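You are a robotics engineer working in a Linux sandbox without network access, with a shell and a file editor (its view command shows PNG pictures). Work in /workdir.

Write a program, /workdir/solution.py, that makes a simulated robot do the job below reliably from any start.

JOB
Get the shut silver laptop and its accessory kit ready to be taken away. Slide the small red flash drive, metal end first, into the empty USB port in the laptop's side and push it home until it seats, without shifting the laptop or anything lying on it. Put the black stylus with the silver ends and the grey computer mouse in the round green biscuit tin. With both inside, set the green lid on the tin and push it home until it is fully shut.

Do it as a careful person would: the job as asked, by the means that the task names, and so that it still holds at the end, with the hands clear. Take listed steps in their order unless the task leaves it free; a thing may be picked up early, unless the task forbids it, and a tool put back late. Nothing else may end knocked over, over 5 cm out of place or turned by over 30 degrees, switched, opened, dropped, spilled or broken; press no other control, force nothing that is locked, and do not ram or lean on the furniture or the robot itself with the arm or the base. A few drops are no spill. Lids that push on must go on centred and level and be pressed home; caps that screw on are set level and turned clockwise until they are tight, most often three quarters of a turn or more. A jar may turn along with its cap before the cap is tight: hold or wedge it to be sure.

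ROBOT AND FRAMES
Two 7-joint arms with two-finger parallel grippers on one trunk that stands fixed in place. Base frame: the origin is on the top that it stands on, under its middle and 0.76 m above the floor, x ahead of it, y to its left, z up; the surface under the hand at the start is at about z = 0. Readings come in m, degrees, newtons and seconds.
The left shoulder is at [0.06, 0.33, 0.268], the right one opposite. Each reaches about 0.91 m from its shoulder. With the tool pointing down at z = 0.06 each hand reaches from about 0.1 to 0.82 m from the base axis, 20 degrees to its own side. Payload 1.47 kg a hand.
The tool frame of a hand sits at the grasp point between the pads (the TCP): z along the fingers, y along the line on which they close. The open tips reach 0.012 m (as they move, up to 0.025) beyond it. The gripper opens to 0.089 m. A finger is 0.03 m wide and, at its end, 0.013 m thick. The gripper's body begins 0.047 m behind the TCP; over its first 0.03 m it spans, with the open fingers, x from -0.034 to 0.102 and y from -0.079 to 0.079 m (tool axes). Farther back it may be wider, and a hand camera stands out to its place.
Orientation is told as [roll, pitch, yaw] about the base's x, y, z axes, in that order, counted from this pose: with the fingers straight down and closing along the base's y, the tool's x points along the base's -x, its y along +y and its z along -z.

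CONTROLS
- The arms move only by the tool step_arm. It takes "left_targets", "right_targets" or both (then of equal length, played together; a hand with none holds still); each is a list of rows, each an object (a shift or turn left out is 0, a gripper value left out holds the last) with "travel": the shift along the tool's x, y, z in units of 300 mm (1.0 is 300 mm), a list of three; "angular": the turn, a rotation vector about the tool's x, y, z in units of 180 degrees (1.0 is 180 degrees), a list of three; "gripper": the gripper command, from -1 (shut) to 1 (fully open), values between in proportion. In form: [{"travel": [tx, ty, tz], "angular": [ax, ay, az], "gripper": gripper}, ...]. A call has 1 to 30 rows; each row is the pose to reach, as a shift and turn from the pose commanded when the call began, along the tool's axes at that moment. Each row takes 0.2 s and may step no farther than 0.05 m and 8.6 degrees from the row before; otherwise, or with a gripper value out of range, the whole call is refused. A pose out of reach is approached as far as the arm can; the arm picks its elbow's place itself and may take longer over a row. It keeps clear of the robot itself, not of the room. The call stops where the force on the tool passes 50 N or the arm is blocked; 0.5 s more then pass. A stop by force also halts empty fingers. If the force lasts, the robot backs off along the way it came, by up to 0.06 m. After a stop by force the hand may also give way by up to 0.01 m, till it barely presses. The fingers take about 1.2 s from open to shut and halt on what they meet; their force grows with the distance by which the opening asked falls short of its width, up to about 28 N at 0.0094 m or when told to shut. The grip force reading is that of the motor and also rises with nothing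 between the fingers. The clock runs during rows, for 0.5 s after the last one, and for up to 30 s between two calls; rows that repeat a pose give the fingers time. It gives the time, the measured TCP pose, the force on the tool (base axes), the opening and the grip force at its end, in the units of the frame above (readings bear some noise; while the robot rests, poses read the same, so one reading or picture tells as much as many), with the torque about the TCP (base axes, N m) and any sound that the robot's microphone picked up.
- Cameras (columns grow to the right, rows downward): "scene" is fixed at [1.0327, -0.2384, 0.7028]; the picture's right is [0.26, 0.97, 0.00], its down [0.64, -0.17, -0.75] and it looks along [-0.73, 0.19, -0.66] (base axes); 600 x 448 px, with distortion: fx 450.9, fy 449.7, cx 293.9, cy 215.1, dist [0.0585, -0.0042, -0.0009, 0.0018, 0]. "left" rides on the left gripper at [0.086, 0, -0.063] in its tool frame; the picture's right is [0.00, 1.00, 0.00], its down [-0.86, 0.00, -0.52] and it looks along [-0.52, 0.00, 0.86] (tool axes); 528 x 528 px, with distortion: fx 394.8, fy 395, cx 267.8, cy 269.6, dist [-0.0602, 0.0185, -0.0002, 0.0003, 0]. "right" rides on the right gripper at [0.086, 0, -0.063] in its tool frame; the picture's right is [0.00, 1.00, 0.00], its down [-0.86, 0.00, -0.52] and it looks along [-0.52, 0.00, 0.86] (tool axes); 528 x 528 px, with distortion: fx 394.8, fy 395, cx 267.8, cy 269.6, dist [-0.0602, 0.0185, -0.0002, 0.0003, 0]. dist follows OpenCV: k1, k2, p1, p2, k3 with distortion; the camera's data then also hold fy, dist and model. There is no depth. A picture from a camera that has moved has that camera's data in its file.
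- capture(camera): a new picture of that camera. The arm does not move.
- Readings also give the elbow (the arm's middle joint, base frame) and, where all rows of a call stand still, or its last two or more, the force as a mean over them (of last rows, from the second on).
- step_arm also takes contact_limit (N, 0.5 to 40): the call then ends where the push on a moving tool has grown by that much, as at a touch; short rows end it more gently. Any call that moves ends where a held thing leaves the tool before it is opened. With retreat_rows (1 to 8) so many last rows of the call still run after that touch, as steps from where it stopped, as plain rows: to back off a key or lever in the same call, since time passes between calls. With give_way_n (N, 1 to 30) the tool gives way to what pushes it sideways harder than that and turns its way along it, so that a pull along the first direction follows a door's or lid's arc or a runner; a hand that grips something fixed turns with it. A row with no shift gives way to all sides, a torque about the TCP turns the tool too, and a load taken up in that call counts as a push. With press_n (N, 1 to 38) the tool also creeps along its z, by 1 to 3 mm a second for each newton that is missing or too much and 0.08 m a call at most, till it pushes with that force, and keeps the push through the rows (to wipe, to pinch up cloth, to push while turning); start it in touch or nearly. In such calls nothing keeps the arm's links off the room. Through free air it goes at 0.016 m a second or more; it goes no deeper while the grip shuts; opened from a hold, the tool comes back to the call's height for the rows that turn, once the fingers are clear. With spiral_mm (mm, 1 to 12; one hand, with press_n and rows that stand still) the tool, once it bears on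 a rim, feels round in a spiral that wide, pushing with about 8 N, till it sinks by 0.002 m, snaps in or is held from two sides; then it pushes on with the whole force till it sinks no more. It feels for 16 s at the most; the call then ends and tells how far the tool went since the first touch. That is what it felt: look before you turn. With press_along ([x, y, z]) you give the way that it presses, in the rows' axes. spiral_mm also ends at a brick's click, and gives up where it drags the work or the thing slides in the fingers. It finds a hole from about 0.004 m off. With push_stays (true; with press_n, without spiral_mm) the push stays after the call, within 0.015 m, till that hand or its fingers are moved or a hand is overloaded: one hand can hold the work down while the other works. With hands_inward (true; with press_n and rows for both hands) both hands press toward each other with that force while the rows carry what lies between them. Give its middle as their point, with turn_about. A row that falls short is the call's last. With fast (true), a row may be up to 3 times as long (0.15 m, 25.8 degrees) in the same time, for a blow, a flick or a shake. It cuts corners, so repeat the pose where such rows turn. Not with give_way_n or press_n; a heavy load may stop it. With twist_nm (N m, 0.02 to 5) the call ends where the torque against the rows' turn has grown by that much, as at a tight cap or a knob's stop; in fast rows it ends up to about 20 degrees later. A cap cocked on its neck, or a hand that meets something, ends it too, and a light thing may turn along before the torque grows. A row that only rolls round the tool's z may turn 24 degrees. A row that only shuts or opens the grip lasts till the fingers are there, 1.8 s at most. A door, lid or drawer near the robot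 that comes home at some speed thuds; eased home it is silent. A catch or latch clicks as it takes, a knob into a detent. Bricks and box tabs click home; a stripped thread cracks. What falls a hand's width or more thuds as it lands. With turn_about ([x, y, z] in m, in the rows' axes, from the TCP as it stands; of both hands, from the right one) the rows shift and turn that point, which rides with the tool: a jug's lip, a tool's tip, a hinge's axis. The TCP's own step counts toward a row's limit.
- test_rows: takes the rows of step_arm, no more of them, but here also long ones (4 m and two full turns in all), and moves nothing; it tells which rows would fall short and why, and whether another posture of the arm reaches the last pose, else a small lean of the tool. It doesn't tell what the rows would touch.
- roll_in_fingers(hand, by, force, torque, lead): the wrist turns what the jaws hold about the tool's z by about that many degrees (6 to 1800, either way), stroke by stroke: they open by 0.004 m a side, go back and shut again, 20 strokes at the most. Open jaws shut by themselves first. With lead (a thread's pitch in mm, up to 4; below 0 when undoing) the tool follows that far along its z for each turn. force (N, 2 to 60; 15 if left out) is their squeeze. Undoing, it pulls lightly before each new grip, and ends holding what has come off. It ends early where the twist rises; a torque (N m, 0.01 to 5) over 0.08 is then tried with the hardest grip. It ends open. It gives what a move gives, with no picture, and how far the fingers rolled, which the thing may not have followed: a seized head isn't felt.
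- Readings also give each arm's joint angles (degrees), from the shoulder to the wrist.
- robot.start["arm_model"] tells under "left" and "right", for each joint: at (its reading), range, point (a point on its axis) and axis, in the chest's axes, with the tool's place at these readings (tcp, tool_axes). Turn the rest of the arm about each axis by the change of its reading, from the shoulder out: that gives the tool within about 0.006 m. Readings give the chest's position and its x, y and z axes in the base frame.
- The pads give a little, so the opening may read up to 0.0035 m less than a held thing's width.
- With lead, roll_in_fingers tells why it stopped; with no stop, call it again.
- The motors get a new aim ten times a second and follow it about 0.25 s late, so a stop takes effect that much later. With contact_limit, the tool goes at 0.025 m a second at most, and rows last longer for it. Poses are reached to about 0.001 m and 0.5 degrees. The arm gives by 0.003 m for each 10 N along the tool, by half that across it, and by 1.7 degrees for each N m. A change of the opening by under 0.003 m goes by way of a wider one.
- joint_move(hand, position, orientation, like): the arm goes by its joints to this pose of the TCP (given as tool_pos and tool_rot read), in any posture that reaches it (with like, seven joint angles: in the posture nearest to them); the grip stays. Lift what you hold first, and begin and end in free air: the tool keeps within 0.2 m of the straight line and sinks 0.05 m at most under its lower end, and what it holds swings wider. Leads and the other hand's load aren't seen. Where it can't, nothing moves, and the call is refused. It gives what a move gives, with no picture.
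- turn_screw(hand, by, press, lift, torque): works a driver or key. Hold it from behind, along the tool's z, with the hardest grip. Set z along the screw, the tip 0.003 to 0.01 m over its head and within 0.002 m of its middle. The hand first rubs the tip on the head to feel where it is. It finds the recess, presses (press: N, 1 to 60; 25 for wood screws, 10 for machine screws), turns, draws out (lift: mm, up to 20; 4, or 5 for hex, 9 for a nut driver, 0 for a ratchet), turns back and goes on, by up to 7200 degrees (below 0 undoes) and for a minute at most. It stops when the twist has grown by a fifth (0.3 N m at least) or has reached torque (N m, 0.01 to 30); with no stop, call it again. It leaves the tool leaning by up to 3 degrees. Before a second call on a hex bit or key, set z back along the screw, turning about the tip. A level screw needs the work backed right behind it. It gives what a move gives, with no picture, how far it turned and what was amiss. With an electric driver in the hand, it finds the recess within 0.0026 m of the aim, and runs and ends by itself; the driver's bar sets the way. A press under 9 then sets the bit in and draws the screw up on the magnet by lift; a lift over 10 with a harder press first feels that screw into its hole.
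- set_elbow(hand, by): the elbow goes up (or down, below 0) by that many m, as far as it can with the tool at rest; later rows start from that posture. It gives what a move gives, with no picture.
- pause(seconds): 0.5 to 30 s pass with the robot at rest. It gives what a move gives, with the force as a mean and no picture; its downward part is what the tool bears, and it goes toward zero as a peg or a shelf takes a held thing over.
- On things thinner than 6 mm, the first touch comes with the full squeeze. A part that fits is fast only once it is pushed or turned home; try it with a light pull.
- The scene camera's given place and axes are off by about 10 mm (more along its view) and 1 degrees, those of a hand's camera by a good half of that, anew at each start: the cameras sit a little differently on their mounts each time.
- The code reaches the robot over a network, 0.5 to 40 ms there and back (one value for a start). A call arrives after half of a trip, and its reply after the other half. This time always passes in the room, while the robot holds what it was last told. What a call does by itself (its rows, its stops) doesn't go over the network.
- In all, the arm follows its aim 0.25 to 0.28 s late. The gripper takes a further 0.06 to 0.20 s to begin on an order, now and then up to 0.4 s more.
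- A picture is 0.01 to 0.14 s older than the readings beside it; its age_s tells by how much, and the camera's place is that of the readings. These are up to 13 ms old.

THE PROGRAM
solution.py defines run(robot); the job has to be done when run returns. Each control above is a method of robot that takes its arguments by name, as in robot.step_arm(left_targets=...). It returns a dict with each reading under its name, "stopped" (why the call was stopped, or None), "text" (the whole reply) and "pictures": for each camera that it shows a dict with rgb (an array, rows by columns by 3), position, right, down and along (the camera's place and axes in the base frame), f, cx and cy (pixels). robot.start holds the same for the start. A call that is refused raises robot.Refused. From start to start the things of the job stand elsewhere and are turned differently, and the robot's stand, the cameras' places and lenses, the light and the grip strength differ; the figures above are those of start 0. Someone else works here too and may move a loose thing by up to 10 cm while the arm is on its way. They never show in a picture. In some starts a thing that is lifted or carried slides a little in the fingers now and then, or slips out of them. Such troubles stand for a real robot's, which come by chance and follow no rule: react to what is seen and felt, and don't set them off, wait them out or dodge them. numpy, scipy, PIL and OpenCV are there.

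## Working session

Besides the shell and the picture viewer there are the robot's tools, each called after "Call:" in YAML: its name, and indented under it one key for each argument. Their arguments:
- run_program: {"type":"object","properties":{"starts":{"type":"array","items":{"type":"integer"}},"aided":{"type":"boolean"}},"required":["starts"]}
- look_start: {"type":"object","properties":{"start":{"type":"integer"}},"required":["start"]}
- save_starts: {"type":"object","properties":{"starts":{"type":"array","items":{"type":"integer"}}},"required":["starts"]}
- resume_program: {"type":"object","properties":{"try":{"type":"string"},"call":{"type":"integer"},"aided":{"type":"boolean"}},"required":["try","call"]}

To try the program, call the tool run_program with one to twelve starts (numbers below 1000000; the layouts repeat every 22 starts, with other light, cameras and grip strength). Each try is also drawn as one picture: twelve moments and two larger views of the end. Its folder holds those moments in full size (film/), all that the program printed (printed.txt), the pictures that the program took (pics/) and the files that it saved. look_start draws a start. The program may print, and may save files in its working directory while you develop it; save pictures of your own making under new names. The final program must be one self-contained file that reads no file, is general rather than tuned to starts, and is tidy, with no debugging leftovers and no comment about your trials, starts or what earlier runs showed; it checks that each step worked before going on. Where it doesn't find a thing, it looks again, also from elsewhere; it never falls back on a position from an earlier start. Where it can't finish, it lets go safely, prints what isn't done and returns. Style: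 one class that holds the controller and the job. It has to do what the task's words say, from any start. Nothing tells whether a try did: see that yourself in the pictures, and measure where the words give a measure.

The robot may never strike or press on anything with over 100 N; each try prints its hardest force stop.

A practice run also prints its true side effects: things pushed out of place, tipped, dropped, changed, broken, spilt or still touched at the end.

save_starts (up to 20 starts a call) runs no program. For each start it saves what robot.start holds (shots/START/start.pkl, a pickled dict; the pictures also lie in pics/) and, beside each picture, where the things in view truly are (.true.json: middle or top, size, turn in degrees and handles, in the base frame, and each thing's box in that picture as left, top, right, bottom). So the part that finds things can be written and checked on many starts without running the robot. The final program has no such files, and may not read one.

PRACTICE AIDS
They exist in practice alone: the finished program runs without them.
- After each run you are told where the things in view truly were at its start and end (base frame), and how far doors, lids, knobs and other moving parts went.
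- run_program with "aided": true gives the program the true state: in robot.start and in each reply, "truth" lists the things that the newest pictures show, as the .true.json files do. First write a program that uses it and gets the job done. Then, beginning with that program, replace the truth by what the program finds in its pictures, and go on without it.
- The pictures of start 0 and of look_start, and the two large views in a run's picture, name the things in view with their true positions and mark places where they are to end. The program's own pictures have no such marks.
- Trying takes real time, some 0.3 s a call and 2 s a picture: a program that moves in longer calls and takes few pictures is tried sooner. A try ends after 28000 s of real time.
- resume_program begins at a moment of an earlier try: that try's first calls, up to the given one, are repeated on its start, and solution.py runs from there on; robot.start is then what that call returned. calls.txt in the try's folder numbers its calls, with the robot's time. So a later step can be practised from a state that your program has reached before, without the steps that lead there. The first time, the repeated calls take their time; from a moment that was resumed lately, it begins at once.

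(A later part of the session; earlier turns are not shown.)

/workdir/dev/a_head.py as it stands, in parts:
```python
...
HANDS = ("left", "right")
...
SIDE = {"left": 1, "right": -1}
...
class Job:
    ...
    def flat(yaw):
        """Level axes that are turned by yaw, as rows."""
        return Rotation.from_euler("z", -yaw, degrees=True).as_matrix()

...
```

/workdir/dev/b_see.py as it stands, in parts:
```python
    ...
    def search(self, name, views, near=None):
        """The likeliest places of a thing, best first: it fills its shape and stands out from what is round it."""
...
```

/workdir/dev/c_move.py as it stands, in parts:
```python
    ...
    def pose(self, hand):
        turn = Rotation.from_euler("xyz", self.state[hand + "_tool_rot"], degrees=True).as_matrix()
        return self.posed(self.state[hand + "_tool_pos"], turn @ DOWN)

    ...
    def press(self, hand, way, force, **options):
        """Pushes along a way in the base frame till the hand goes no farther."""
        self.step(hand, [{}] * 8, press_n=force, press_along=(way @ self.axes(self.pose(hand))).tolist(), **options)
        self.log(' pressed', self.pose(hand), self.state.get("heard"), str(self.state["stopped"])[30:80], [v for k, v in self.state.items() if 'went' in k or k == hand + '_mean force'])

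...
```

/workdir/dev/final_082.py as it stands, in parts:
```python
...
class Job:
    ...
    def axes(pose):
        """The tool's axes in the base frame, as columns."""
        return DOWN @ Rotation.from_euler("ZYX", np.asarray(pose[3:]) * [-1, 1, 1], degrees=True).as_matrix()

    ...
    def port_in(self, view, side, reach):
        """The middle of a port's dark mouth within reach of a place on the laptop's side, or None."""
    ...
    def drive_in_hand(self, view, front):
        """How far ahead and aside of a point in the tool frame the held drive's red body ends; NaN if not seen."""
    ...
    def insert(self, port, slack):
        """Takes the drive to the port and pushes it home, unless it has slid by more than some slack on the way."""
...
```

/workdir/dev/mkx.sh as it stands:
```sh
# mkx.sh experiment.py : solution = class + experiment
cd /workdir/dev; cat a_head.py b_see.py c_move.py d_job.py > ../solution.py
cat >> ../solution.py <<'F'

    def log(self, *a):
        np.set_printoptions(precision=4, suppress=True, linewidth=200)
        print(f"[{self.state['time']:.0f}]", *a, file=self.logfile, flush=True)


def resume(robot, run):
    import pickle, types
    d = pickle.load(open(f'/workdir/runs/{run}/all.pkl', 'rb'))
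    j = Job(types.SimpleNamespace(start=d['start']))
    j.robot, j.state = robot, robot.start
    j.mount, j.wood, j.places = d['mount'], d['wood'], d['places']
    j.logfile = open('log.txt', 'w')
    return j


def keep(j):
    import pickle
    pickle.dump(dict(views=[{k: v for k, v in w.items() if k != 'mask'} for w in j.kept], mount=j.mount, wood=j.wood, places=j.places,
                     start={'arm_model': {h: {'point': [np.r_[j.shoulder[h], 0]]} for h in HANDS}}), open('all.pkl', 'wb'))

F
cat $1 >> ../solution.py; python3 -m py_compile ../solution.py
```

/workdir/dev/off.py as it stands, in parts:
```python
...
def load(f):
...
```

View /workdir/dev/s_1415.png

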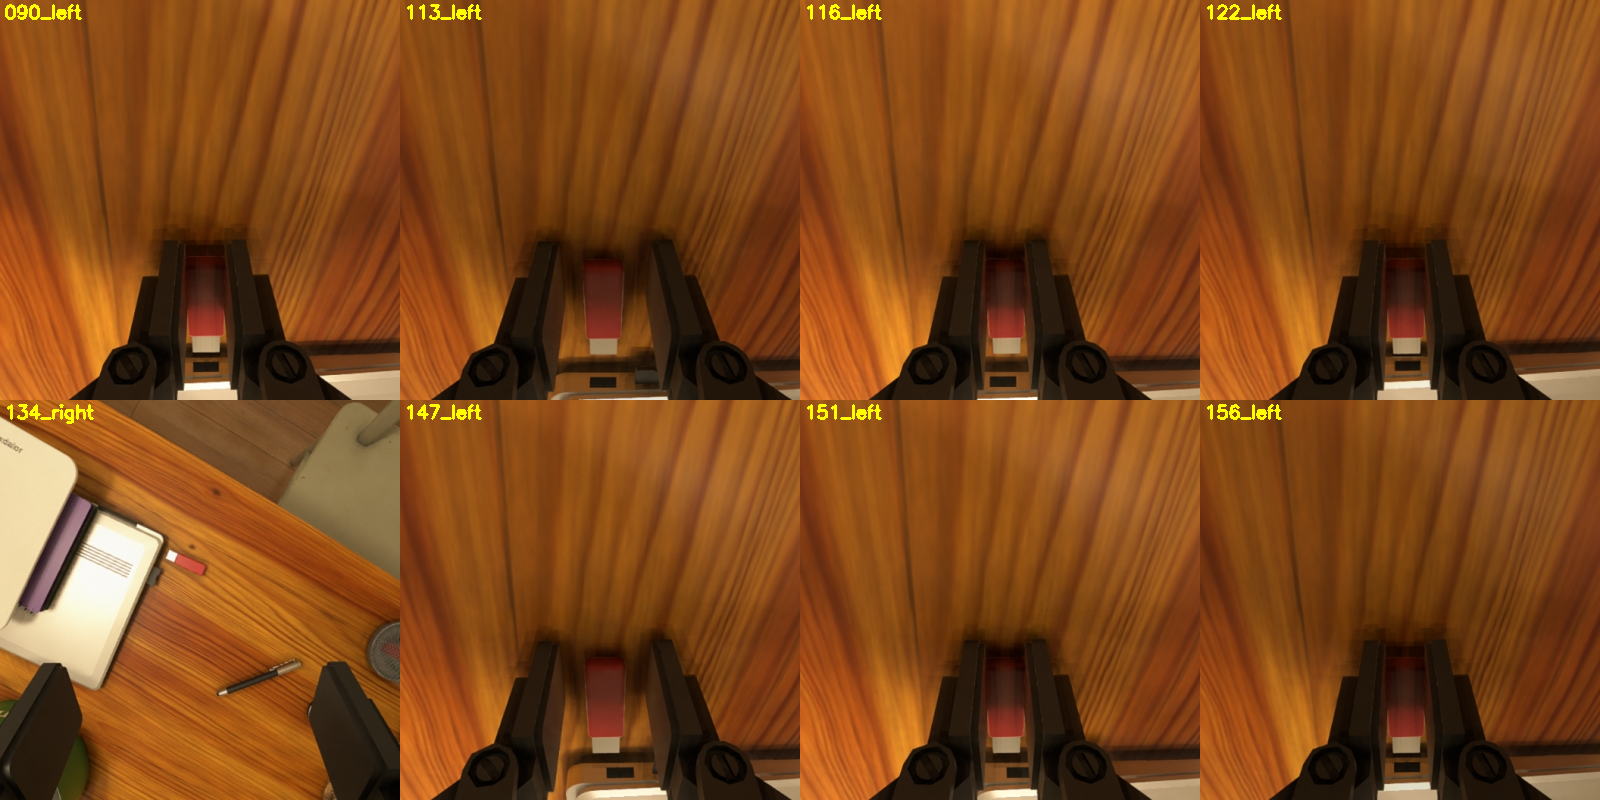

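```bash
cd /workdir; python3 - <<'E'
import glob,re
rows=[]
for f in sorted(glob.glob('runs/0[4-7]*/log.txt')):
    L=open(f).read().split('\n')
    for i,l in enumerate(L):
        m=re.search(r'at port: slide (\S+) (\S+) aside (\S+)',l)
        if m:
            t0=int(l[1:l.index(']')])
            nxt=L[i+1:i+12]
            res='skip'; dur=0
            for k,n in enumerate(nxt):
                if 'set down' in n and res=='skip': break
                if ' pressed' in n and res=='skip':
                    dur=int(n[1:n.index(']')])-t0; res='snap' if 'snap' in n else 'nosnap'
                if 'depth' in n and res!='skip':
                    res+=' '+n.split('depth')[1].split()[0][:6]; break
            rows.append((f[5:-8],float(m[1]),float(m[2]),float(m[3]),res,dur))
print(len(rows))
import numpy as np
for r in rows:
    if r[4]!='skip' and (r[5]>7 or not r[4].startswith('snap') or abs(r[2])>0.4): print(r[0],'%.1f %.2f %.2f'%r[1:4],r[4],r[5])
sl=np.array([r[2] for r in rows]); print(np.histogram(np.nan_to_num(sl,nan=99),[-99,-8,-4,-2,-1.5,-1,-.5,-.25,.25,.5,1,1.5,2,4,8,98,100]))
E
for d in runs/082_*; do python3 - $d <<'E'
import sys
L=[l.split() for l in open(sys.argv[1]+'/calls.txt')]
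t=[float(l[1]) for l in L]
print(sys.argv[1],[(L[i][0],round(t[i]-t[i-1],1)) for i in range(1,len(L)) if t[i]-t[i-1]>9 and L[i][3]=='step_arm'])
E
done
```

```text
79
042_start1107 -0.6 0.41 0.87 snap 0.0108 4
042_start1111 -1.6 0.68 0.35 snap 0.0117 6
042_start1112 -0.2 0.50 0.40 snap 0.0111 6
042_start1113 0.2 -0.92 1.41 snap 0.0110 6
042_start1114 -0.6 -0.89 0.64 snap 0.0123 4
042_start1116 -0.6 -0.06 0.44 snap 0.0118 9
042_start1119 -1.2 0.68 -1.13 snap 0.0119 4
042_start1120 -0.4 -0.78 1.22 snap 0.0117 4
042_start1121 -0.5 -0.51 0.01 snap 0.0125 7
048_start1123 -1.5 -0.65 0.19 snap 0.0125 4
048_start1124 -1.0 0.44 0.34 snap 0.0113 6
048_start1125 -0.9 0.63 0.84 snap 0.0114 4
048_start1128 -1.6 -0.58 -0.40 snap 0.0125 4
048_start1131 -0.3 -0.52 0.62 snap 0.0120 7
059_start1156 0.5 -0.36 0.75 snap 0.0112 8
059_start1158 -2.4 0.39 0.70 snap 0.0127 11
059_start1159 -0.7 0.69 0.61 snap 0.0104 6
059_start1160 -0.5 -0.46 -0.65 snap 0.0105 5
072_start1302 -0.3 0.68 -0.23 snap 0.0110 4
072_start1305 -0.3 -0.66 -0.23 snap 0.0113 6
072_start1307 -0.2 -0.50 0.44 snap 0.0109 4
072_start1308 0.1 -0.99 0.36 snap 0.0121 4
074_start1312 -0.8 0.96 1.12 snap 0.0098 6
074_start1313 0.0 -0.86 0.02 snap 0.0110 7
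074_start1314 -0.1 0.72 0.98 snap 0.0110 7
074_start1317 -0.5 -0.66 -0.34 snap 0.0116 6
074_start1318 -1.0 1.01 1.37 snap 0.0111 5
074_start1321 -0.2 0.86 0.93 snap 0.0110 7
074_start1332 -0.7 -0.73 0.87 snap 0.0105 13
(array([ 0,  2,  8,  1,  6, 13, 10, 15,  6,  9,  6,  2,  0,  0,  0,  1]), array([-99.  ,  -8.  ,  -4.  ,  -2.  ,  -1.5 ,  -1.  ,  -0.5 ,  -0.25,
         0.25,   0.5 ,   1.  ,   1.5 ,   2.  ,   4.  ,   8.  ,  98.  ,
       100.  ]))
runs/082_start1408 []
runs/082_start1409 []
runs/082_start1410 []
runs/082_start1411 []
runs/082_start1412 []
runs/082_start1413 []
runs/082_start1414 []
runs/082_start1415 [('104', 17.3)]
runs/082_start1416 []
runs/082_start1417 []
runs/082_start1418 []
```

```bash
cd /workdir; python3 - <<'E'
import glob
n=0
for d in sorted(glob.glob('runs/0[3-8]*/calls.txt')):
    L=[l.split() for l in open(d)]
    t=[float(l[1]) for l in L]
    if not t or t[-1]<250: continue
    n+=1
    r=[(L[i][0],int(t[i]),round(t[i]-t[i-1],1)) for i in range(1,len(L)) if t[i]-t[i-1]>8 and L[i][3]=='step_arm' and i>2 and 'capture' in [L[i-2][3],L[i-3][3]] and L[i-1][3]=='step_arm' and t[i]-t[i-1]>9 and t[i]<230]
    if r: print(d[5:-10],r)
print(n)
E
cd dev; cat > x56.py <<'E'

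def run(robot):
    import traceback, types
    j = Job(types.SimpleNamespace(start={'arm_model': {h: {'point': [[0.06, SIDE[h] * 0.33, 0]]} for h in HANDS}}))
    j.robot, j.state = robot, robot.start
    j.logfile = open('log.txt', 'w')
    def tr(tag):
        seen = {}
        for cam in ('scene', 'left'):
            for t in robot.capture(camera=cam)['truth']:
                if t['name'] in ('laptop', 'flash drive') or (t['name'] == 'memory card' and t['centre'][0] > 0.5):
                    seen[t['name']] = (t['centre'], t['yaw'], t['tilt'], t['foot_top_z'])
        j.log(tag, j.pose('left'), j.state['left_ft_force'], seen)
    j.state = robot.pause(seconds=0.5)
    tr('before')
    inward = j.flat(95.0)[0]
    j.press('left', inward, 7.0, spiral_mm=3.0)
    j.log(j.state['text'][:900])
    tr('after')
E
sh mkx.sh x56.py
```

```text
040_start1094 [('79', 155, 9.7)]
056_start1155 [('79', 137, 17.3)]
074_start1332 [('78', 128, 11.0)]
075_start1332 [('78', 135, 17.4)]
082_start1415 [('104', 182, 17.3)]
196
```

Call:
resume_program:
  try: "082_start1415"
  call: 103
  aided: true

```text
start 1415: the program ran to its end; ended at 173 s after 6 calls; force stops 0; side effects: spare drive is still touched; picture: runs/083_start1415/film.png
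truly, at the start (base frame, m): stylus middle [0.523, -0.151, 0.005], turned -39.0 degrees; tin top [0.24, 0.078, 0.004], turned 101.0 degrees; computer mouse middle [0.032, -0.205, 0.019], turned 70.0 degrees; biscuit tin middle [0.24, 0.078, 0.043], turned 101.0 degrees; kitchen scale tare button middle [0.453, 0.185, 0.06], slid to -0.0 (shut 0.0, open 0.002); kitchen scale middle [0.539, 0.24, 0.053], turned -90.0 degrees; notebook middle [0.54, 0.24, 0.037], turned 0.0 degrees; laptop lid middle [0.498, 0.2, 0.014], turned to -0.0 degrees (shut 0.0, open 105.0); notebook middle [0.54, 0.24, 0.025], turned 0.0 degrees; laptop middle [0.5, 0.2, 0.007], turned -85.0 degrees; flash drive middle [0.436, -0.07, 0.004], turned -90.0 degrees; memory card middle [0.575, 0.048, 0.009], turned 5.0 degrees; lid middle [0.23, 0.36, 0.017], turned -90.0 degrees; memory card middle [0.292, -0.265, 0.001], turned -20.0 degrees; pencil middle [0.619, -0.294, 0.089], turned -9.0 degrees; stylus stand middle [0.525, -0.26, 0.025], turned -90.0 degrees
truly, at the end (base frame, m): stylus middle [0.523, -0.151, 0.005], turned -39.0 degrees; tin top [0.24, 0.078, 0.004], turned 101.0 degrees; computer mouse middle [0.032, -0.205, 0.019], turned 70.0 degrees; biscuit tin middle [0.24, 0.078, 0.043], turned 101.0 degrees; flash drive middle [0.604, 0.032, 0.009], turned 5.0 degrees; memory card middle [0.575, 0.048, 0.009], turned 5.0 degrees; laptop middle [0.5, 0.2, 0.007], turned -85.0 degrees; laptop lid middle [0.498, 0.2, 0.014], turned to -0.0 degrees (shut 0.0, open 105.0); kitchen scale tare button middle [0.453, 0.185, 0.06], slid to -0.0 (shut 0.0, open 0.002); notebook middle [0.54, 0.24, 0.025], turned 0.0 degrees; notebook middle [0.54, 0.24, 0.037], turned 0.0 degrees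; kitchen scale middle [0.539, 0.24, 0.053], turned -90.0 degrees; stylus stand middle [0.525, -0.26, 0.025], turned -90.0 degrees; pen middle [0.669, -0.278, 0.075], turned -132.0 degrees; marker pen middle [0.647, -0.283, 0.072], turned 37.0 degrees; pencil middle [0.619, -0.294, 0.089], turned -9.0 degrees
truly, parts that move: kitchen scale tare button slides from 0 (shut) to 2 (open) mm: -0 at the start, -0 to -0 on the way, -0 at the end; laptop lid turns from 0 (shut) to 105 (open) degrees: -0 at the start, -0 to -0 on the way, -0 at the end
```

```bash
cd /workdir; cat runs/083*/log.txt
```

```text
[170] before [ 0.6064 -0.0015  0.0305 95.1     0.      0.2   ] [0.3, 0.3, 0.0] {'flash drive': ([0.605, 0.019, 0.009], 5.0, 90, [0.005, 0.012]), 'memory card': ([0.575, 0.048, 0.009], 5.0, 90, [0.008, 0.01]), 'laptop': ([0.5, 0.2, 0.007], -85.0, 0, [0.0, 0.015])}
[173]  pressed [ 0.605   0.0114  0.031  94.9     0.3     0.4   ] snap it sank and bears again, or is held from two sides [[1.07, -2.73, -0.5], [0.0002, 0.0008, 0.0]]
[173] time: 173.0
left_tool_pos: [0.605, 0.0114, 0.031]
left_tool_rot: [-0.4, 0.3, 94.9]
left_ft_force: [0.6, -2.1, -1.6]
left_mean force: [1.07, -2.73, -0.5]
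left_torque: [0.08, 0.01, 0.05]
left_grip_width: 0.0148
left_grip_force: 27.9
left_joint angles: [27.9, 44.5, 3.1, 86.0, -2.9, 49.1, -53.1]
left_elbow: [0.2733, 0.2118, 0.4386]
right_tool_pos: [0.121, -0.7696, 0.3401]
right_tool_rot: [-0.1, 0.2, 95.3]
right_ft_force: [0.1, -0.1, 0.8]
right_mean force: [0.01, 0.11, -0.11]
right_torque: [0.0, -0.01, 0.03]
right_grip_width: 0.089
right_grip_force: 0.1
right_joint angles: [-75.0, -7.1, -6.7, 106.2, -0.8, 80.5, 3.3]
right_elbow: [0.0581, -0.345, 0.5624]
left joints allow a turn about the tool's z of: [140.0, -260.0]
the left tool went since the first touch: [0.0002, 0.0008, 0.0]
chest position: [0.0001, -0.0, 0.268]
chest axes: [[1.0, 0.0, 0.0], [0.0, 1.0, 0.0], [0.0, 0.0, 1.0]]
heard: snap
s
[173] after [ 0.605   0.0114  0.031  94.9     0.3     0.4   ] [0.6, -2.1, -1.6] {'flash drive': ([0.604, 0.032, 0.009], 5.0, 90, [0.006, 0.013]), 'memory card': ([0.575, 0.048, 0.009], 5.0, 90, [0.008, 0.01]), 'laptop': ([0.5, 0.2, 0.007], -85.0, 0, [0.0, 0.015])}
```

```bash
cd /workdir; python3 - <<'E'
import cv2,numpy as np,glob
def crop(p):
    im=cv2.imread(p)[320:528,225:320]
    im=(255*(im/255.)**0.7).astype(np.uint8)
    im=cv2.resize(im,None,fx=3,fy=3,interpolation=cv2.INTER_CUBIC)
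    cv2.putText(im,p.split('/')[1][-4:]+' '+p.split('/')[-1][:3],(4,20),0,0.7,(0,255,255),2)
    for y in (60,375,435): cv2.line(im,(0,y),(40,y),(0,255,0),1); cv2.line(im,(245,y),(285,y),(0,255,0),1)
    return im
a=[crop(f'runs/082_start1415/pics/{n:03d}_left.png') for n in (83,90,116,122,151,156)]
cv2.imwrite('dev/m.png',np.hstack(a))
E
ls runs/056_start1155/pics | sed -n 35,70p | grep png | tr '\n' ' '; ls runs/075_start1332 runs/075_start1332/pics | head -30
```

```text
061_left.png 067_right.png 077_left.png 082_left.png 086_left.png 093_left.png 105_left.png 113_left.png 118_left.png 121_left.png 126_left.png 135_left.png 143_left.png 148_left.png 154_left.png 167_right.png 176_left.png 186_right.png runs/075_start1332:
all.pkl
calls.txt
film
film.png
log.txt
pics
printed.txt
solution.py

runs/075_start1332/pics:
486_right.json
486_right.png
489_right.json
489_right.png
496_right.json
496_right.png
500_right.json
500_right.png
517_right.json
517_right.png
520_right.json
520_right.png
527_right.json
527_right.png
531_right.json
531_right.png
549_right.json
549_right.png
552_right.json
```

View /workdir/dev/m.png

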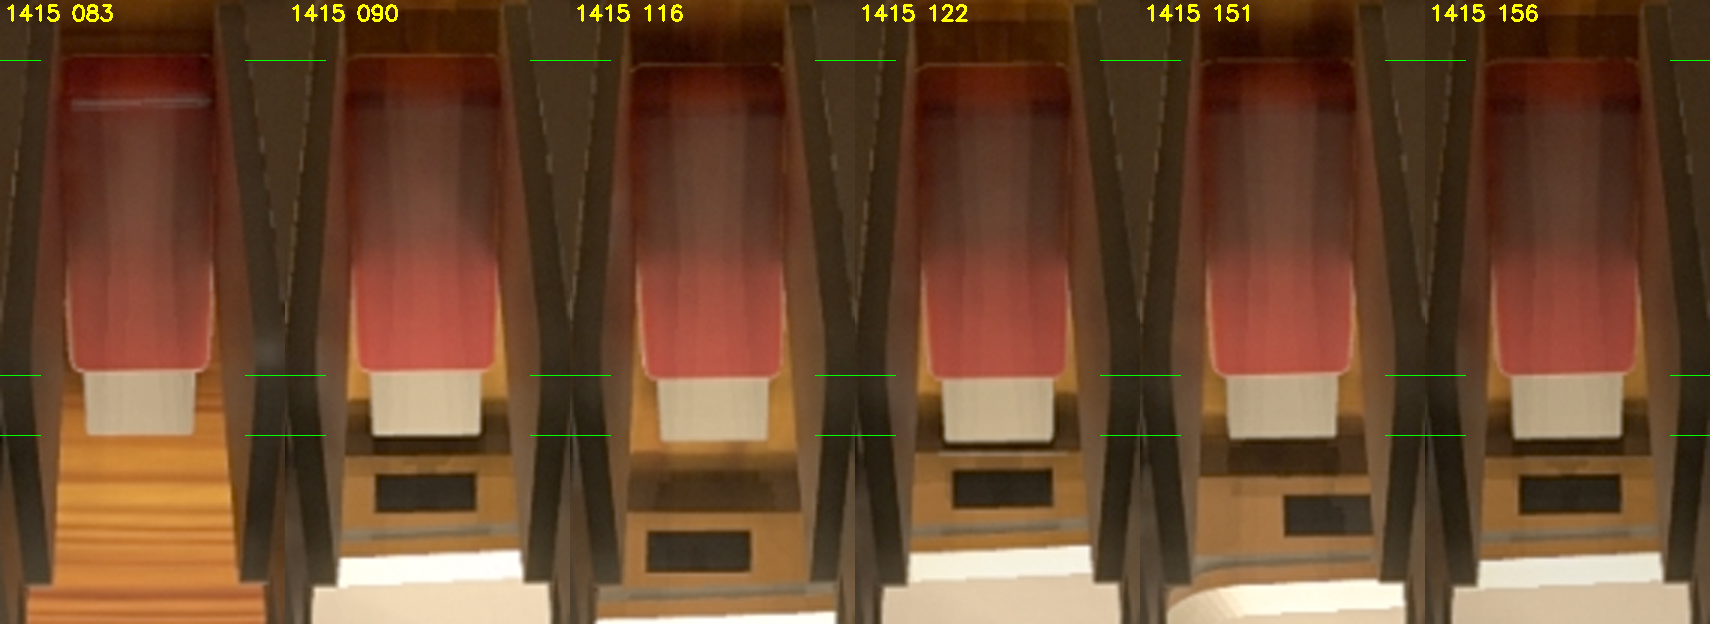

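```bash
cd /workdir/dev; cat base.py | head -40; cat > e50.py <<'E'
import pickle,glob,sys,numpy as np
sys.path.insert(0,'/workdir/dev')
import importlib.util
spec=importlib.util.spec_from_file_location('sol','/workdir/dev/final_082.py'); S=importlib.util.module_from_spec(spec); spec.loader.exec_module(S)
from scipy.spatial.transform import Rotation as R
np.set_printoptions(precision=2,suppress=True,linewidth=200)
for f in sorted(glob.glob('/workdir/runs/074*/all.pkl'))[:5]:
    d=pickle.load(open(f,'rb'))
    for h in S.HANDS:
        P=[];A=[]
        for v in d['views']:
            if v['hand']!=h: continue
            ax=S.Job.axes(v['pose']); lens=np.column_stack([v[k] for k in ('right','down','along')])
            P.append((v['position']-v['pose'][:3])@ax); A.append(ax.T@lens)
        P=np.array(P)*1000; r=R.from_matrix(A); m=r.mean()
        print(f[-12:-8],h,len(P),P.mean(0),P.std(0),np.degrees((m.inv()*r).as_rotvec()).std(0), m.as_matrix()[:,2]*100)
v=d['views'][20]; print({k:(x if k!='rgb' else 0) for k,x in v.items()})
E
python3 e50.py
```

```text
import numpy as np, pickle, os, time
from scipy.spatial.transform import Rotation as Rot
R0=np.diag([-1.,1.,-1.])
def rot(r,p,y): return Rot.from_euler('xyz',[r,p,y],degrees=True).as_matrix()@R0
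class B:
    def __init__(s,robot):
        s.r=robot; s.last=robot.start; s.n=0; s.truth={}
        s.note(robot.start)
    def note(s,rep):
        for t in rep.get('truth',[]) or []:
            s.truth.setdefault(t['name'],t)
    def pose(s,h):
        return np.array(s.last[h+'_tool_pos']),rot(*s.last[h+'_tool_rot'])
    def rows(s,h,p,R,g=None,step=0.04,ang=7.5):
        p0,R0_=s.pose(h)
        d=R0_.T@(np.array(p)-p0); w=Rot.from_matrix(R0_.T@R).as_rotvec(degrees=True)
        n=max(1,int(np.ceil(max(np.linalg.norm(d)/step,np.linalg.norm(w)/ang))))
        rows=[dict(travel=list(d*k/n/0.3),angular=list(w*k/n/180)) for k in range(1,n+1)]
        if g is not None:
            for r in rows: r['gripper']=g
        return rows
    def go(s,h,p,R,g=None,step=0.04,ang=7.5,**kw):
        while True:
            rows=s.rows(h,p,R,g,step,ang)
            s.last=s.r.step_arm(**{h+'_targets':rows[:30]},**kw)
            if len(rows)<=30 or s.last['stopped']: break
        return s.last
    def show(s,h):
        L=s.last
        extra={k:v for k,v in L.items() if not k.startswith(('left_','right_','chest','left j','right j')) and k not in ('text','time','truth','pictures','stopped')}
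        print(h[0],L['time'],L[h+'_tool_pos'],L[h+'_tool_rot'],'F',L.get(h+'_mean force',L[h+'_ft_force']),'T',L[h+'_torque'],'w',L[h+'_grip_width'],L[h+'_grip_force'],(L['stopped'] or '')[:40],extra or '')
    def grip(s,h,g,**kw):
        s.last=s.r.step_arm(**{h+'_targets':[dict(gripper=g)]},**kw); s.show(h)
    def snap(s,c,name=None):
        s.last=s.r.pause(seconds=0.6)
        rep=s.r.capture(camera=c); s.note(rep); rep['state']=s.last
        pickle.dump(rep,open(f'{name or s.n}.pkl','wb')); s.n+=1
        return rep

    def fine(s,h,p,R,n=3):
1311 left 28 [ 86.66  -0.02 -62.84] [0.21 0.27 0.16] [0.03 0.03 0.03] [-51.73   0.03  85.58]
1311 right 12 [ 86.    -0.36 -63.15] [0.26 0.39 0.15] [0.03 0.03 0.03] [-51.69   0.04  85.61]
1312 left 24 [ 86.04   0.18 -63.1 ] [0.37 0.27 0.21] [0.04 0.03 0.03] [-51.72   0.07  85.59]
1312 right 16 [ 86.37   0.15 -63.2 ] [0.58 0.8  0.3 ] [0.03 0.04 0.03] [-51.71   0.05  85.59]
1313 left 12 [ 86.21  -0.23 -63.1 ] [0.35 0.21 0.14] [0.02 0.05 0.04] [-51.69  -0.01  85.6 ]
1313 right 23 [ 86.01   0.01 -63.16] [0.44 0.52 0.28] [0.06 0.05 0.04] [-51.68   0.06  85.61]
1314 left 12 [ 86.37  -0.1  -62.99] [0.22 0.26 0.18] [0.03 0.03 0.03] [-51.74   0.01  85.58]
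1314 right 23 [ 86.16  -0.03 -63.09] [0.45 0.43 0.16] [0.03 0.03 0.04] [-51.7    0.04  85.6 ]
1315 left 21 [ 86.15  -0.11 -63.13] [0.29 0.14 0.21] [0.06 0.05 0.04] [-51.69   0.02  85.6 ]
1315 right 14 [ 85.82   0.15 -63.13] [0.35 0.42 0.19] [0.04 0.03 0.03] [-51.69   0.1   85.6 ]
{'position': array([ 0.51, -0.07,  0.39]), 'right': array([-0.67, -0.75,  0.  ]), 'down': array([-0.74,  0.66,  0.13]), 'along': array([-0.09,  0.08, -0.99]), 'f': 394.8, 'cx': 267.8, 'cy': 269.6, 'fy': 395.0, 'dist': array([-0.06,  0.02, -0.  ,  0.  ,  0.  ]), 'model': 'radial', 'age_s': 0.106, 'rgb': 0, 'hand': 'left', 'pose': array([  0.47,  -0.04,   0.3 , 138.3 ,  23.9 ,   0.  ]), 'width': 0.0887}
```

```bash
cd /workdir/dev; cat > e51.py <<'E'
import pickle,glob,sys,numpy as np
import importlib.util
spec=importlib.util.spec_from_file_location('sol','/workdir/dev/final_082.py'); S=importlib.util.module_from_spec(spec); spec.loader.exec_module(S)
np.set_printoptions(precision=2,suppress=True,linewidth=200)
for f in sorted(glob.glob('/workdir/runs/074*/all.pkl')):
    d=pickle.load(open(f,'rb'))
    for h in S.HANDS:
        V=[v for v in d['views'] if v['hand']==h]
        D=np.array([v['position']-v['pose'][:3]-S.Job.axes(v['pose'])@[0.086,0,-0.063] for v in V])*1000
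        A=np.concatenate([np.c_[np.eye(3),S.Job.axes(v['pose'])] for v in V])
        x=np.linalg.lstsq(A,D.ravel(),rcond=None)[0]
        print(f[-12:-8],h,len(V),D.mean(0),D.std(0),'fit',x,(A@x-D.ravel()).std().round(2))
E
python3 e51.py
```

```text
1311 left 28 [-0.06 -0.47 -0.01] [0.45 0.34 0.23] fit [-0.02 -0.27 -0.24  0.62 -0.   -0.09] 0.16
1311 right 12 [-0.39  0.37  0.15] [0.21 0.09 0.15] fit [-0.49  0.35 -0.13  0.2   0.03 -0.24] 0.15
1312 left 24 [-0.45 -0.13  0.09] [0.12 0.16 0.16] fit [-0.47 -0.1  -0.04  0.12  0.   -0.11] 0.14
1312 right 16 [0.88 0.6  0.18] [0.15 0.18 0.18] fit [ 0.86  0.57 -0.05  0.19 -0.06 -0.21] 0.15
1313 left 12 [0.37 0.28 0.12] [0.15 0.13 0.14] fit [ 0.3   0.36 -0.05  0.19  0.06 -0.14] 0.12
1313 right 23 [-0.02 -0.65  0.1 ] [0.24 0.18 0.21] fit [-0.04 -0.66 -0.29  0.21  0.02 -0.37] 0.18
1314 left 12 [0.42 0.01 0.05] [0.22 0.18 0.18] fit [ 0.3   0.09 -0.17  0.24  0.04 -0.17] 0.18
1314 right 23 [-0.48 -0.34  0.11] [0.2  0.18 0.15] fit [-0.5  -0.34 -0.12  0.23 -0.04 -0.19] 0.13
1315 left 21 [0.3  0.04 0.15] [0.14 0.16 0.19] fit [ 0.29  0.08  0.02  0.14 -0.01 -0.11] 0.15
1315 right 14 [-0.36 -0.44  0.1 ] [0.17 0.16 0.12] fit [-0.45 -0.53  0.1   0.18 -0.08  0.04] 0.13
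1316 left 14 [-0.17  0.19  0.05] [0.2 0.2 0.1] fit [-0.2   0.23 -0.01  0.12  0.   -0.04] 0.17
1316 right 26 [ 0.61 -0.26  0.15] [0.21 0.22 0.12] fit [ 0.57 -0.26  0.17  0.2  -0.06  0.05] 0.15
1317 left 15 [0.15 0.35 0.09] [0.23 0.11 0.2 ] fit [ 0.09  0.43 -0.36  0.3   0.05 -0.39] 0.15
1317 right 25 [ 0.19 -0.8   0.11] [0.19 0.26 0.17] fit [ 0.16 -0.76 -0.19  0.25  0.   -0.27] 0.17
1318 left 31 [ 0.24 -0.5   0.09] [0.18 0.19 0.14] fit [ 0.18 -0.48 -0.28  0.23 -0.   -0.33] 0.15
1318 right 42 [-0.74  0.56  0.11] [0.19 0.22 0.16] fit [-0.79  0.57 -0.13  0.22 -0.01 -0.22] 0.16
1319 left 25 [-0.38 -0.11  0.07] [0.2  0.19 0.13] fit [-0.45 -0.06  0.06  0.17 -0.09  0.02] 0.15
1319 right 15 [0.71 0.57 0.15] [0.13 0.27 0.16] fit [ 0.6   0.56 -0.05  0.2   0.06 -0.17] 0.18
1320 left 16 [-0.35 -0.23  0.13] [0.25 0.16 0.12] fit [-0.4  -0.11  0.27  0.2   0.03  0.2 ] 0.13
1320 right 19 [0.48 0.74 0.08] [0.18 0.15 0.2 ] fit [ 0.44  0.72  0.02  0.14 -0.03 -0.04] 0.16
1321 left 19 [ 0.33 -0.35  0.09] [0.15 0.19 0.12] fit [ 0.21 -0.29 -0.01  0.22  0.02 -0.06] 0.13
1321 right 34 [-0.66  0.24  0.12] [0.21 0.23 0.15] fit [-0.73  0.22 -0.05  0.25  0.01 -0.13] 0.16
1332 left 34 [ 0.3  -0.43  0.1 ] [0.17 0.18 0.14] fit [ 0.21 -0.4  -0.08  0.18  0.01 -0.14] 0.15
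1332 right 58 [-1.14  0.57 -2.53] [0.67 0.71 0.22] fit [-0.77  0.51  0.   -1.34  0.02  2.39] 0.16
```

```bash
cd /workdir/dev; cat > e52.py <<'E'
import pickle,glob,sys,json,types,numpy as np,cv2
import importlib.util
spec=importlib.util.spec_from_file_location('sol','/workdir/dev/final_082.py'); S=importlib.util.module_from_spec(spec); spec.loader.exec_module(S)
np.set_printoptions(precision=2,suppress=True,linewidth=200)
out=[]
for f in sorted(glob.glob('/workdir/runs/0[4-7]*/all.pkl')):
    d=pickle.load(open(f,'rb'))
    if 'start' not in d or len(d['views'])<25: continue
    j=S.Job(types.SimpleNamespace(start=d['start'])); j.mount,j.wood=d['mount'],d['wood']
    V=d['views']
    for a,b in zip(V,V[1:]):
        if all(0.012<v['width']<0.018 and v['pose'][2]<0.04 for v in (a,b)) and b['pose'][2]>a['pose'][2]+0.003:
            front=np.array([-0.033,0,a['pose'][2]-0.007])
            f0,s0=j.drive_in_hand(a,front); f1,s1=j.drive_in_hand(b,front); f2,s2=j.drive_in_hand(dict(a,rgb=b['rgb']),front)
            out.append((f[14:-8],(f1-f0)*1000,(f2-f0)*1000,(s2-s0)*1000))
o=np.array([x[1:] for x in out]); print(len(o))
bins=[0,.1,.2,.3,.4,.5,.75,1,1.5,2,3,10]
print(bins); print(np.histogram(abs(o[:,0]),bins)[0]); print(np.histogram(abs(o[:,1]),bins)[0])
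for x in out:
    if not abs(x[2])<0.3: print(x[0],np.array(x[1:]))
j=S.Job(types.SimpleNamespace(start=d['start']))
for n in (90,113,116,122,147,151,156):
    v={k:np.array(x) if isinstance(x,list) else x for k,x in json.load(open(f'/workdir/runs/082_start1415/pics/{n:03d}_left.json')).items()}
    v.update(rgb=cv2.imread(f'/workdir/runs/082_start1415/pics/{n:03d}_left.png')[...,::-1].copy(),hand='left',mask=np.True_)
    print(n,v['position']*1000,v['along']*100,j.port_in(v,np.array([0.602,0.046,95]),0.008)*[1000,1000,1])
E
python3 e52.py; cd ..; python3 - <<'E'
import glob,collections
c=collections.Counter()
for d in sorted(glob.glob('runs/0[4-8]*/calls.txt')):
    L=[l.split() for l in open(d)]
    t=[float(l[1]) for l in L]; k=[l[3] for l in L]
    if not t or t[-1]<250: continue
    for i in range(len(L)-8):
        if k[i:i+4]==['test_rows','step_arm','step_arm','pause'] and k[i-1]=='capture' and k[i-2]=='pause' and k[i-3]=='step_arm' and t[i]<240 and k[i-4]=='capture':
            m=i+5; du=[]
            while k[m]=='step_arm': du.append(t[m]-t[m-1]); m+=1
            c[round(max(du[:-1] or [0]))]+=1
print(sorted(c.items()))
E
```

```text
73
[0, 0.1, 0.2, 0.3, 0.4, 0.5, 0.75, 1, 1.5, 2, 3, 10]
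[ 7  4 11  4  4 12  6 12  3  4  5]
[36 17  6  1  0  0  0  0  3  3  6]
042_start1118 [-1.33 -1.92  0.14]
042_start1120 [-3.8  -4.1   0.09]
048_start1125 [-2.11 -1.92  0.21]
048_start1129 [-1.78 -2.04 -0.22]
054_start1138 [-2.94 -3.57 -0.21]
059_start1156 [-2.89 -2.78  0.07]
072_start1301 [-2.8  -2.69  0.32]
072_start1302 [-4.61 -3.91 -0.13]
072_start1305 [-3.15 -3.32  0.05]
072_start1307 [nan nan nan]
072_start1309 [-3.65 -3.17 -0.06]
072_start1310 [-4.96 -3.73 -0.  ]
074_start1314 [0.72 0.32 0.13]
074_start1332 [-0.72 -1.66 -0.23]
90 [ 615.2 -101.4   93.6] [ -4.8   51.89 -85.35] [600.86  45.37  95.  ]
113 [ 614.8 -103.    88.4] [ -4.52  51.37 -85.67] [600.83  46.66  95.  ]
116 [ 614.8 -103.1   88.7] [ -4.55  51.39 -85.66] [600.85  46.47  95.  ]
122 [ 615.2 -101.1   95.4] [ -4.36  51.38 -85.68] [600.76  45.79  95.  ]
147 [620.3 -95.   88.5] [ -5.05  51.47 -85.59] [598.88  45.91  95.  ]
151 [620.3 -95.1  88.5] [ -5.05  51.5  -85.57] [600.66  45.81  95.  ]
156 [613.3 -99.8  93.9] [ -4.31  51.36 -85.69] [599.23  45.58  95.  ]
[(2, 19), (3, 6), (4, 4), (5, 21), (6, 6), (7, 4), (17, 1)]
```

```bash
cd /workdir; grep -A9 'closed drive' runs/074_start1311/log.txt | cut -c1-250; python3 - <<'E'
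import glob,re,numpy as np,pickle
np.set_printoptions(precision=2,suppress=True,linewidth=200)
def nums(s): return np.array([float(x) for x in re.findall(r'-?\d+\.?\d*(?:e-?\d+)?',s)])
rows=[]
for f in sorted(glob.glob('runs/0[4-7]*/log.txt')):
    L=open(f).read().split('\n'); taken=None; lu=None
    for i,l in enumerate(L):
        if 'closed drive' in l: taken=nums(l.split('drive')[1])[1:]; lu=None
        if 'at port' in l: aside=nums(l.split('aside')[1])[0]; t0=int(l[1:l.index(']')]); ps=nums(L[i+1].split('score')[1]) if 'port score' in L[i+1] else None
        if ' line up' in l: lu=nums(l.split('up')[1]); t0=int(l[1:l.index(']')])
        if l.split(']')[-1].strip().startswith('') and ' depth ' in l and taken is not None and 'None' not in l:
            p=L[i-1]; pose=nums(p.split('pressed')[1].split(']')[0]); rest=nums(p.split(']',2)[2]); d=nums(l.split('depth')[1]); mouth=d[1:]
            dur=int(p[1:p.index(']')])-t0
            left=np.array([-np.sin(np.radians(mouth[2])),np.cos(np.radians(mouth[2]))])
            lat=(pose[:2]-mouth[:2])@left*1000+aside
            dz=(pose[2]-taken[2]-0.0093+0.0035)*1000
            went=rest[-3:]*1000; F=rest[-6:-3]
            rows.append((dur,lat,dz,went[:2]@left,went[2],F[:2]@left,F[2],pose[4]-taken[4],pose[5]-taken[5],taken[2]*1000,*( (lu[:2]@left,lu[2]) if lu is not None else (np.nan,np.nan)),ps[2]*1000))
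R=np.array(rows); print('dur lat dz wentlat wentz Flat Fz dpitch droll takenz lulat luz portz'); print(R[np.argsort(R[:,0])]); print(np.nanmean(R,0),np.nanstd(R,0))
E
```

```text
[106]  closed drive 0.0153 [0.4682 0.0799 0.0254 0.3    0.     0.    ]
[120] at port: slide -2.395045131782392 -0.30291140370029745 aside 0.1031418291701516 [-0.0008  0.0004  0.0004  0.2252 -0.1    -0.3   ]
[120]   port score 1.1051955223083496 3.2959746043559335e-17 0.008800000000000006
[122]  line up [-0.8209  0.5641 -0.6   ] True
[122]  line up [0.4791 0.4641 0.5   ] True
[127]  pressed [ 0.6544  0.1641  0.0311 94.1     0.2     0.7   ] snap it sank and bears again, or is held from two sides [[1.53, -4.55, 0.08], [-0.0018, 0.0118, -0.0012]]
[127] depth 0.013287704428390681 [ 0.6524  0.1951 94.8748]
[136]   locate stylus True [ 0.1673  0.0187 30.9673] 0.93/0.71 0.93/0.79
[140] approach stylus left (0, 0, 12, 0) (np.float64(0.0), np.float64(0.0), np.float64(0.04), 0) [ 42. -32.  16. 138.  21.  74. -99.]
[143]   locate stylus True [ 0.1688  0.019  30.141 ] 0.90/0.74 0.90/0.85
dur lat dz wentlat wentz Flat Fz dpitch droll takenz lulat luz portz
[[ 2.    0.55  0.   -0.27 -0.2  -1.89 -0.67  0.3   0.8  25.3   0.36 -0.2   9.2 ]
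 [ 2.    0.17 -0.4   0.24 -0.1   0.83  0.59  0.1   0.1  25.6   0.22 -0.6   9.  ]
 [ 3.    0.57 -0.   -0.33  0.3  -0.97 -0.14  0.1   0.1  26.1  -0.05 -0.5   8.6 ]
 [ 3.   -0.72  0.2  -0.49  0.3  -0.11  0.39  0.4  -0.1  25.1   0.2   0.    9.4 ]
 [ 3.   -0.29 -0.1  -0.37  0.    0.22  0.34  0.   -0.1  25.4   0.21  0.1   9.  ]
 [ 3.   -0.49  0.   -0.06 -0.4   0.56  0.63  0.2   0.1  25.1  -0.55  0.    9.  ]
 [ 3.   -0.61 -0.1  -0.27  0.2   0.49  0.6   0.   -0.2  25.2   0.13 -0.5   8.8 ]
 [ 3.   -0.09 -0.2  -0.17 -0.2   0.28  0.14  0.3  -0.4  25.4   0.32  0.4   9.  ]
 [ 3.    0.58  0.   -0.36  0.1   0.32  0.47  0.2  -0.1  25.4   0.46 -0.1   9.  ]
 [ 3.    0.55 -0.2  -0.37  0.    0.15  0.41  0.3  -0.5  26.3   0.55 -0.1  10.2 ]
 [ 3.    0.07 -0.1   0.24 -0.1   0.98  0.22  0.   -0.1  25.5   0.79 -0.1   9.  ]
 [ 3.    0.98  0.2  -0.13  0.1  -1.43 -0.56  0.7   0.8  25.4   0.66 -0.2   8.8 ]
 [ 4.   -0.18 -0.1  -0.16  0.    0.25  0.07  0.3  -0.6  25.7    nan   nan  8.8 ]
 [ 4.    0.48  0.1   0.44  0.2   1.07  0.66  0.   -0.3  25.3    nan   nan  9.2 ]
 [ 4.    0.1  -0.3   0.03 -0.1  -0.75 -0.78  0.2  -0.1  25.4    nan   nan  9.4 ]
 [ 4.    0.96  0.    0.16 -0.2  -0.38 -0.36  0.3  -0.4  25.3    nan   nan  8.6 ]
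 [ 4.    0.53  0.1   0.03  0.2   0.12 -0.52  0.2   0.3  25.2    nan   nan  9.6 ]
 [ 4.    0.23  0.1  -0.37 -0.3  -1.17 -0.88  0.3  -0.1  25.3    nan   nan  8.8 ]
 [ 4.    0.28 -0.1  -1.06 -0.8  -0.71  0.36  0.6   0.5  25.3   0.22 -0.4   9.  ]
 [ 4.   -0.01  0.1  -0.37  0.2  -1.01 -0.41  0.2   0.1  25.3    nan   nan  9.2 ]
 [ 4.    0.19 -0.2   0.33  0.1   0.66  0.83  0.2  -0.4  25.4    nan   nan  9.2 ]
 [ 4.    0.07 -0.4  -0.93  0.   -0.35  0.34  0.5  -0.4  25.6   0.21 -0.5   8.4 ]
 [ 4.   -0.23 -0.1   0.24  0.1   0.83  0.48  0.    0.   25.3    nan   nan  8.6 ]
 [ 4.    0.21 -0.2  -0.21 -0.2  -0.62 -0.33  0.2   0.2  25.5    nan   nan  8.2 ]
 [ 4.    0.18 -0.4   0.24 -0.1   0.63  0.69  0.1   0.2  25.4    nan   nan  8.8 ]
 [ 5.    0.1  -0.1  -0.45 -1.2  -1.13  0.05  0.4   0.6  25.4   0.52  0.1   8.6 ]
 [ 5.    0.96  0.    1.48  0.1   0.07  1.45  0.1   0.2  25.1  -0.27 -0.3   9.4 ]
 [ 5.    0.86  0.5   1.23  1.3   0.48 -0.65  1.6  -0.6  25.5   0.58 -0.4   9.4 ]
 [ 5.    0.17  0.3   0.73 -0.5   1.27  0.84  0.8   0.   25.3   0.26  0.4   8.8 ]
 [ 5.   -0.01  0.   -1.38 -0.2  -0.03  0.12  0.6  -0.2  25.5  -0.12 -0.3   9.  ]
 [ 5.    0.52  0.3   1.15 -0.9  -0.36  0.21  0.6   0.1  26.    0.11  0.1   9.  ]
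 [ 5.    0.4   0.1  -0.04  0.4  -0.36 -0.37  0.4  -0.2  25.3    nan   nan  8.8 ]
 [ 5.   -0.21  0.3  -0.58  0.9  -0.61 -0.86  0.6  -0.3  25.3  -0.17 -0.7   8.4 ]
 [ 5.    0.98 -0.1   0.78 -0.4  -0.79  0.2   0.4   0.4  25.4   0.22 -0.5   8.6 ]
 [ 5.    0.74 -0.1   0.79 -1.2  -1.14  0.08  0.2   0.7  25.4  -0.52  0.5   8.8 ]
 [ 5.    0.45  0.    0.88  0.1   0.43  1.96 -0.1   0.4  25.2   0.43 -0.6   9.2 ]
 [ 6.    0.68 -0.1  -0.97  0.2  -0.01 -0.1   0.5  -0.4  25.4    nan   nan 10.  ]
 [ 6.    0.25  0.    0.88 -0.2   0.01  0.59  0.2   0.2  25.2    nan   nan  8.8 ]
 [ 6.    0.62  0.    1.35 -0.7  -0.17  0.35  0.6   0.4  25.4    nan   nan  9.  ]
 [ 6.    0.79  0.    1.07  0.   -0.35  0.51  0.1   0.4  25.3    nan   nan  8.8 ]
 [ 6.   -0.17 -0.1  -1.25 -0.5  -0.1  -0.67  0.4   0.1  25.3    nan   nan  9.4 ]
 [ 6.   -0.47 -0.1  -0.03 -0.7   0.98  0.89  0.3   0.   25.2    nan   nan  8.8 ]
 [ 6.    1.02  0.2   1.67  0.    0.02  0.61  0.4   0.4  25.3    nan   nan  8.8 ]
 [ 7.   -0.36  0.6   0.74  1.3   0.75 -0.22  1.3  -0.5  25.4    nan   nan  8.8 ]
 [ 7.   -0.5   1.    0.12  1.    1.01 -0.73  1.2  -0.2  25.4    nan   nan  9.8 ]
 [ 7.    0.1   0.7   0.73  1.4  -0.11 -0.45  0.9   0.1  25.3    nan   nan  8.8 ]
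 [ 7.   -1.55  0.2  -2.59  0.    0.54 -0.7   1.2  -0.2  25.3    nan   nan  8.4 ]
 [ 7.    1.12 -0.1   0.16 -1.7  -0.96  0.43  0.3   0.7  26.    0.18  0.4   8.8 ]
 [ 7.    0.12 -0.1   0.87  0.1  -0.11  1.22  0.2   0.4  25.3    nan   nan  9.  ]
 [ 9.   -0.91  0.1  -0.46  1.4   1.19  0.64  0.8  -1.7  25.3    nan   nan  8.8 ]
 [11.   -0.88  1.6  -1.46  1.6   0.76 -0.13  0.4  -0.5  25.5   0.66 -0.2   8.4 ]]
[ 4.8   0.17  0.06  0.03  0.01 -0.01  0.15  0.39 -0.01 25.41  0.22 -0.16  8.96] [1.73 0.56 0.34 0.81 0.65 0.74 0.62 0.35 0.44 0.24 0.33 0.34 0.39]
```

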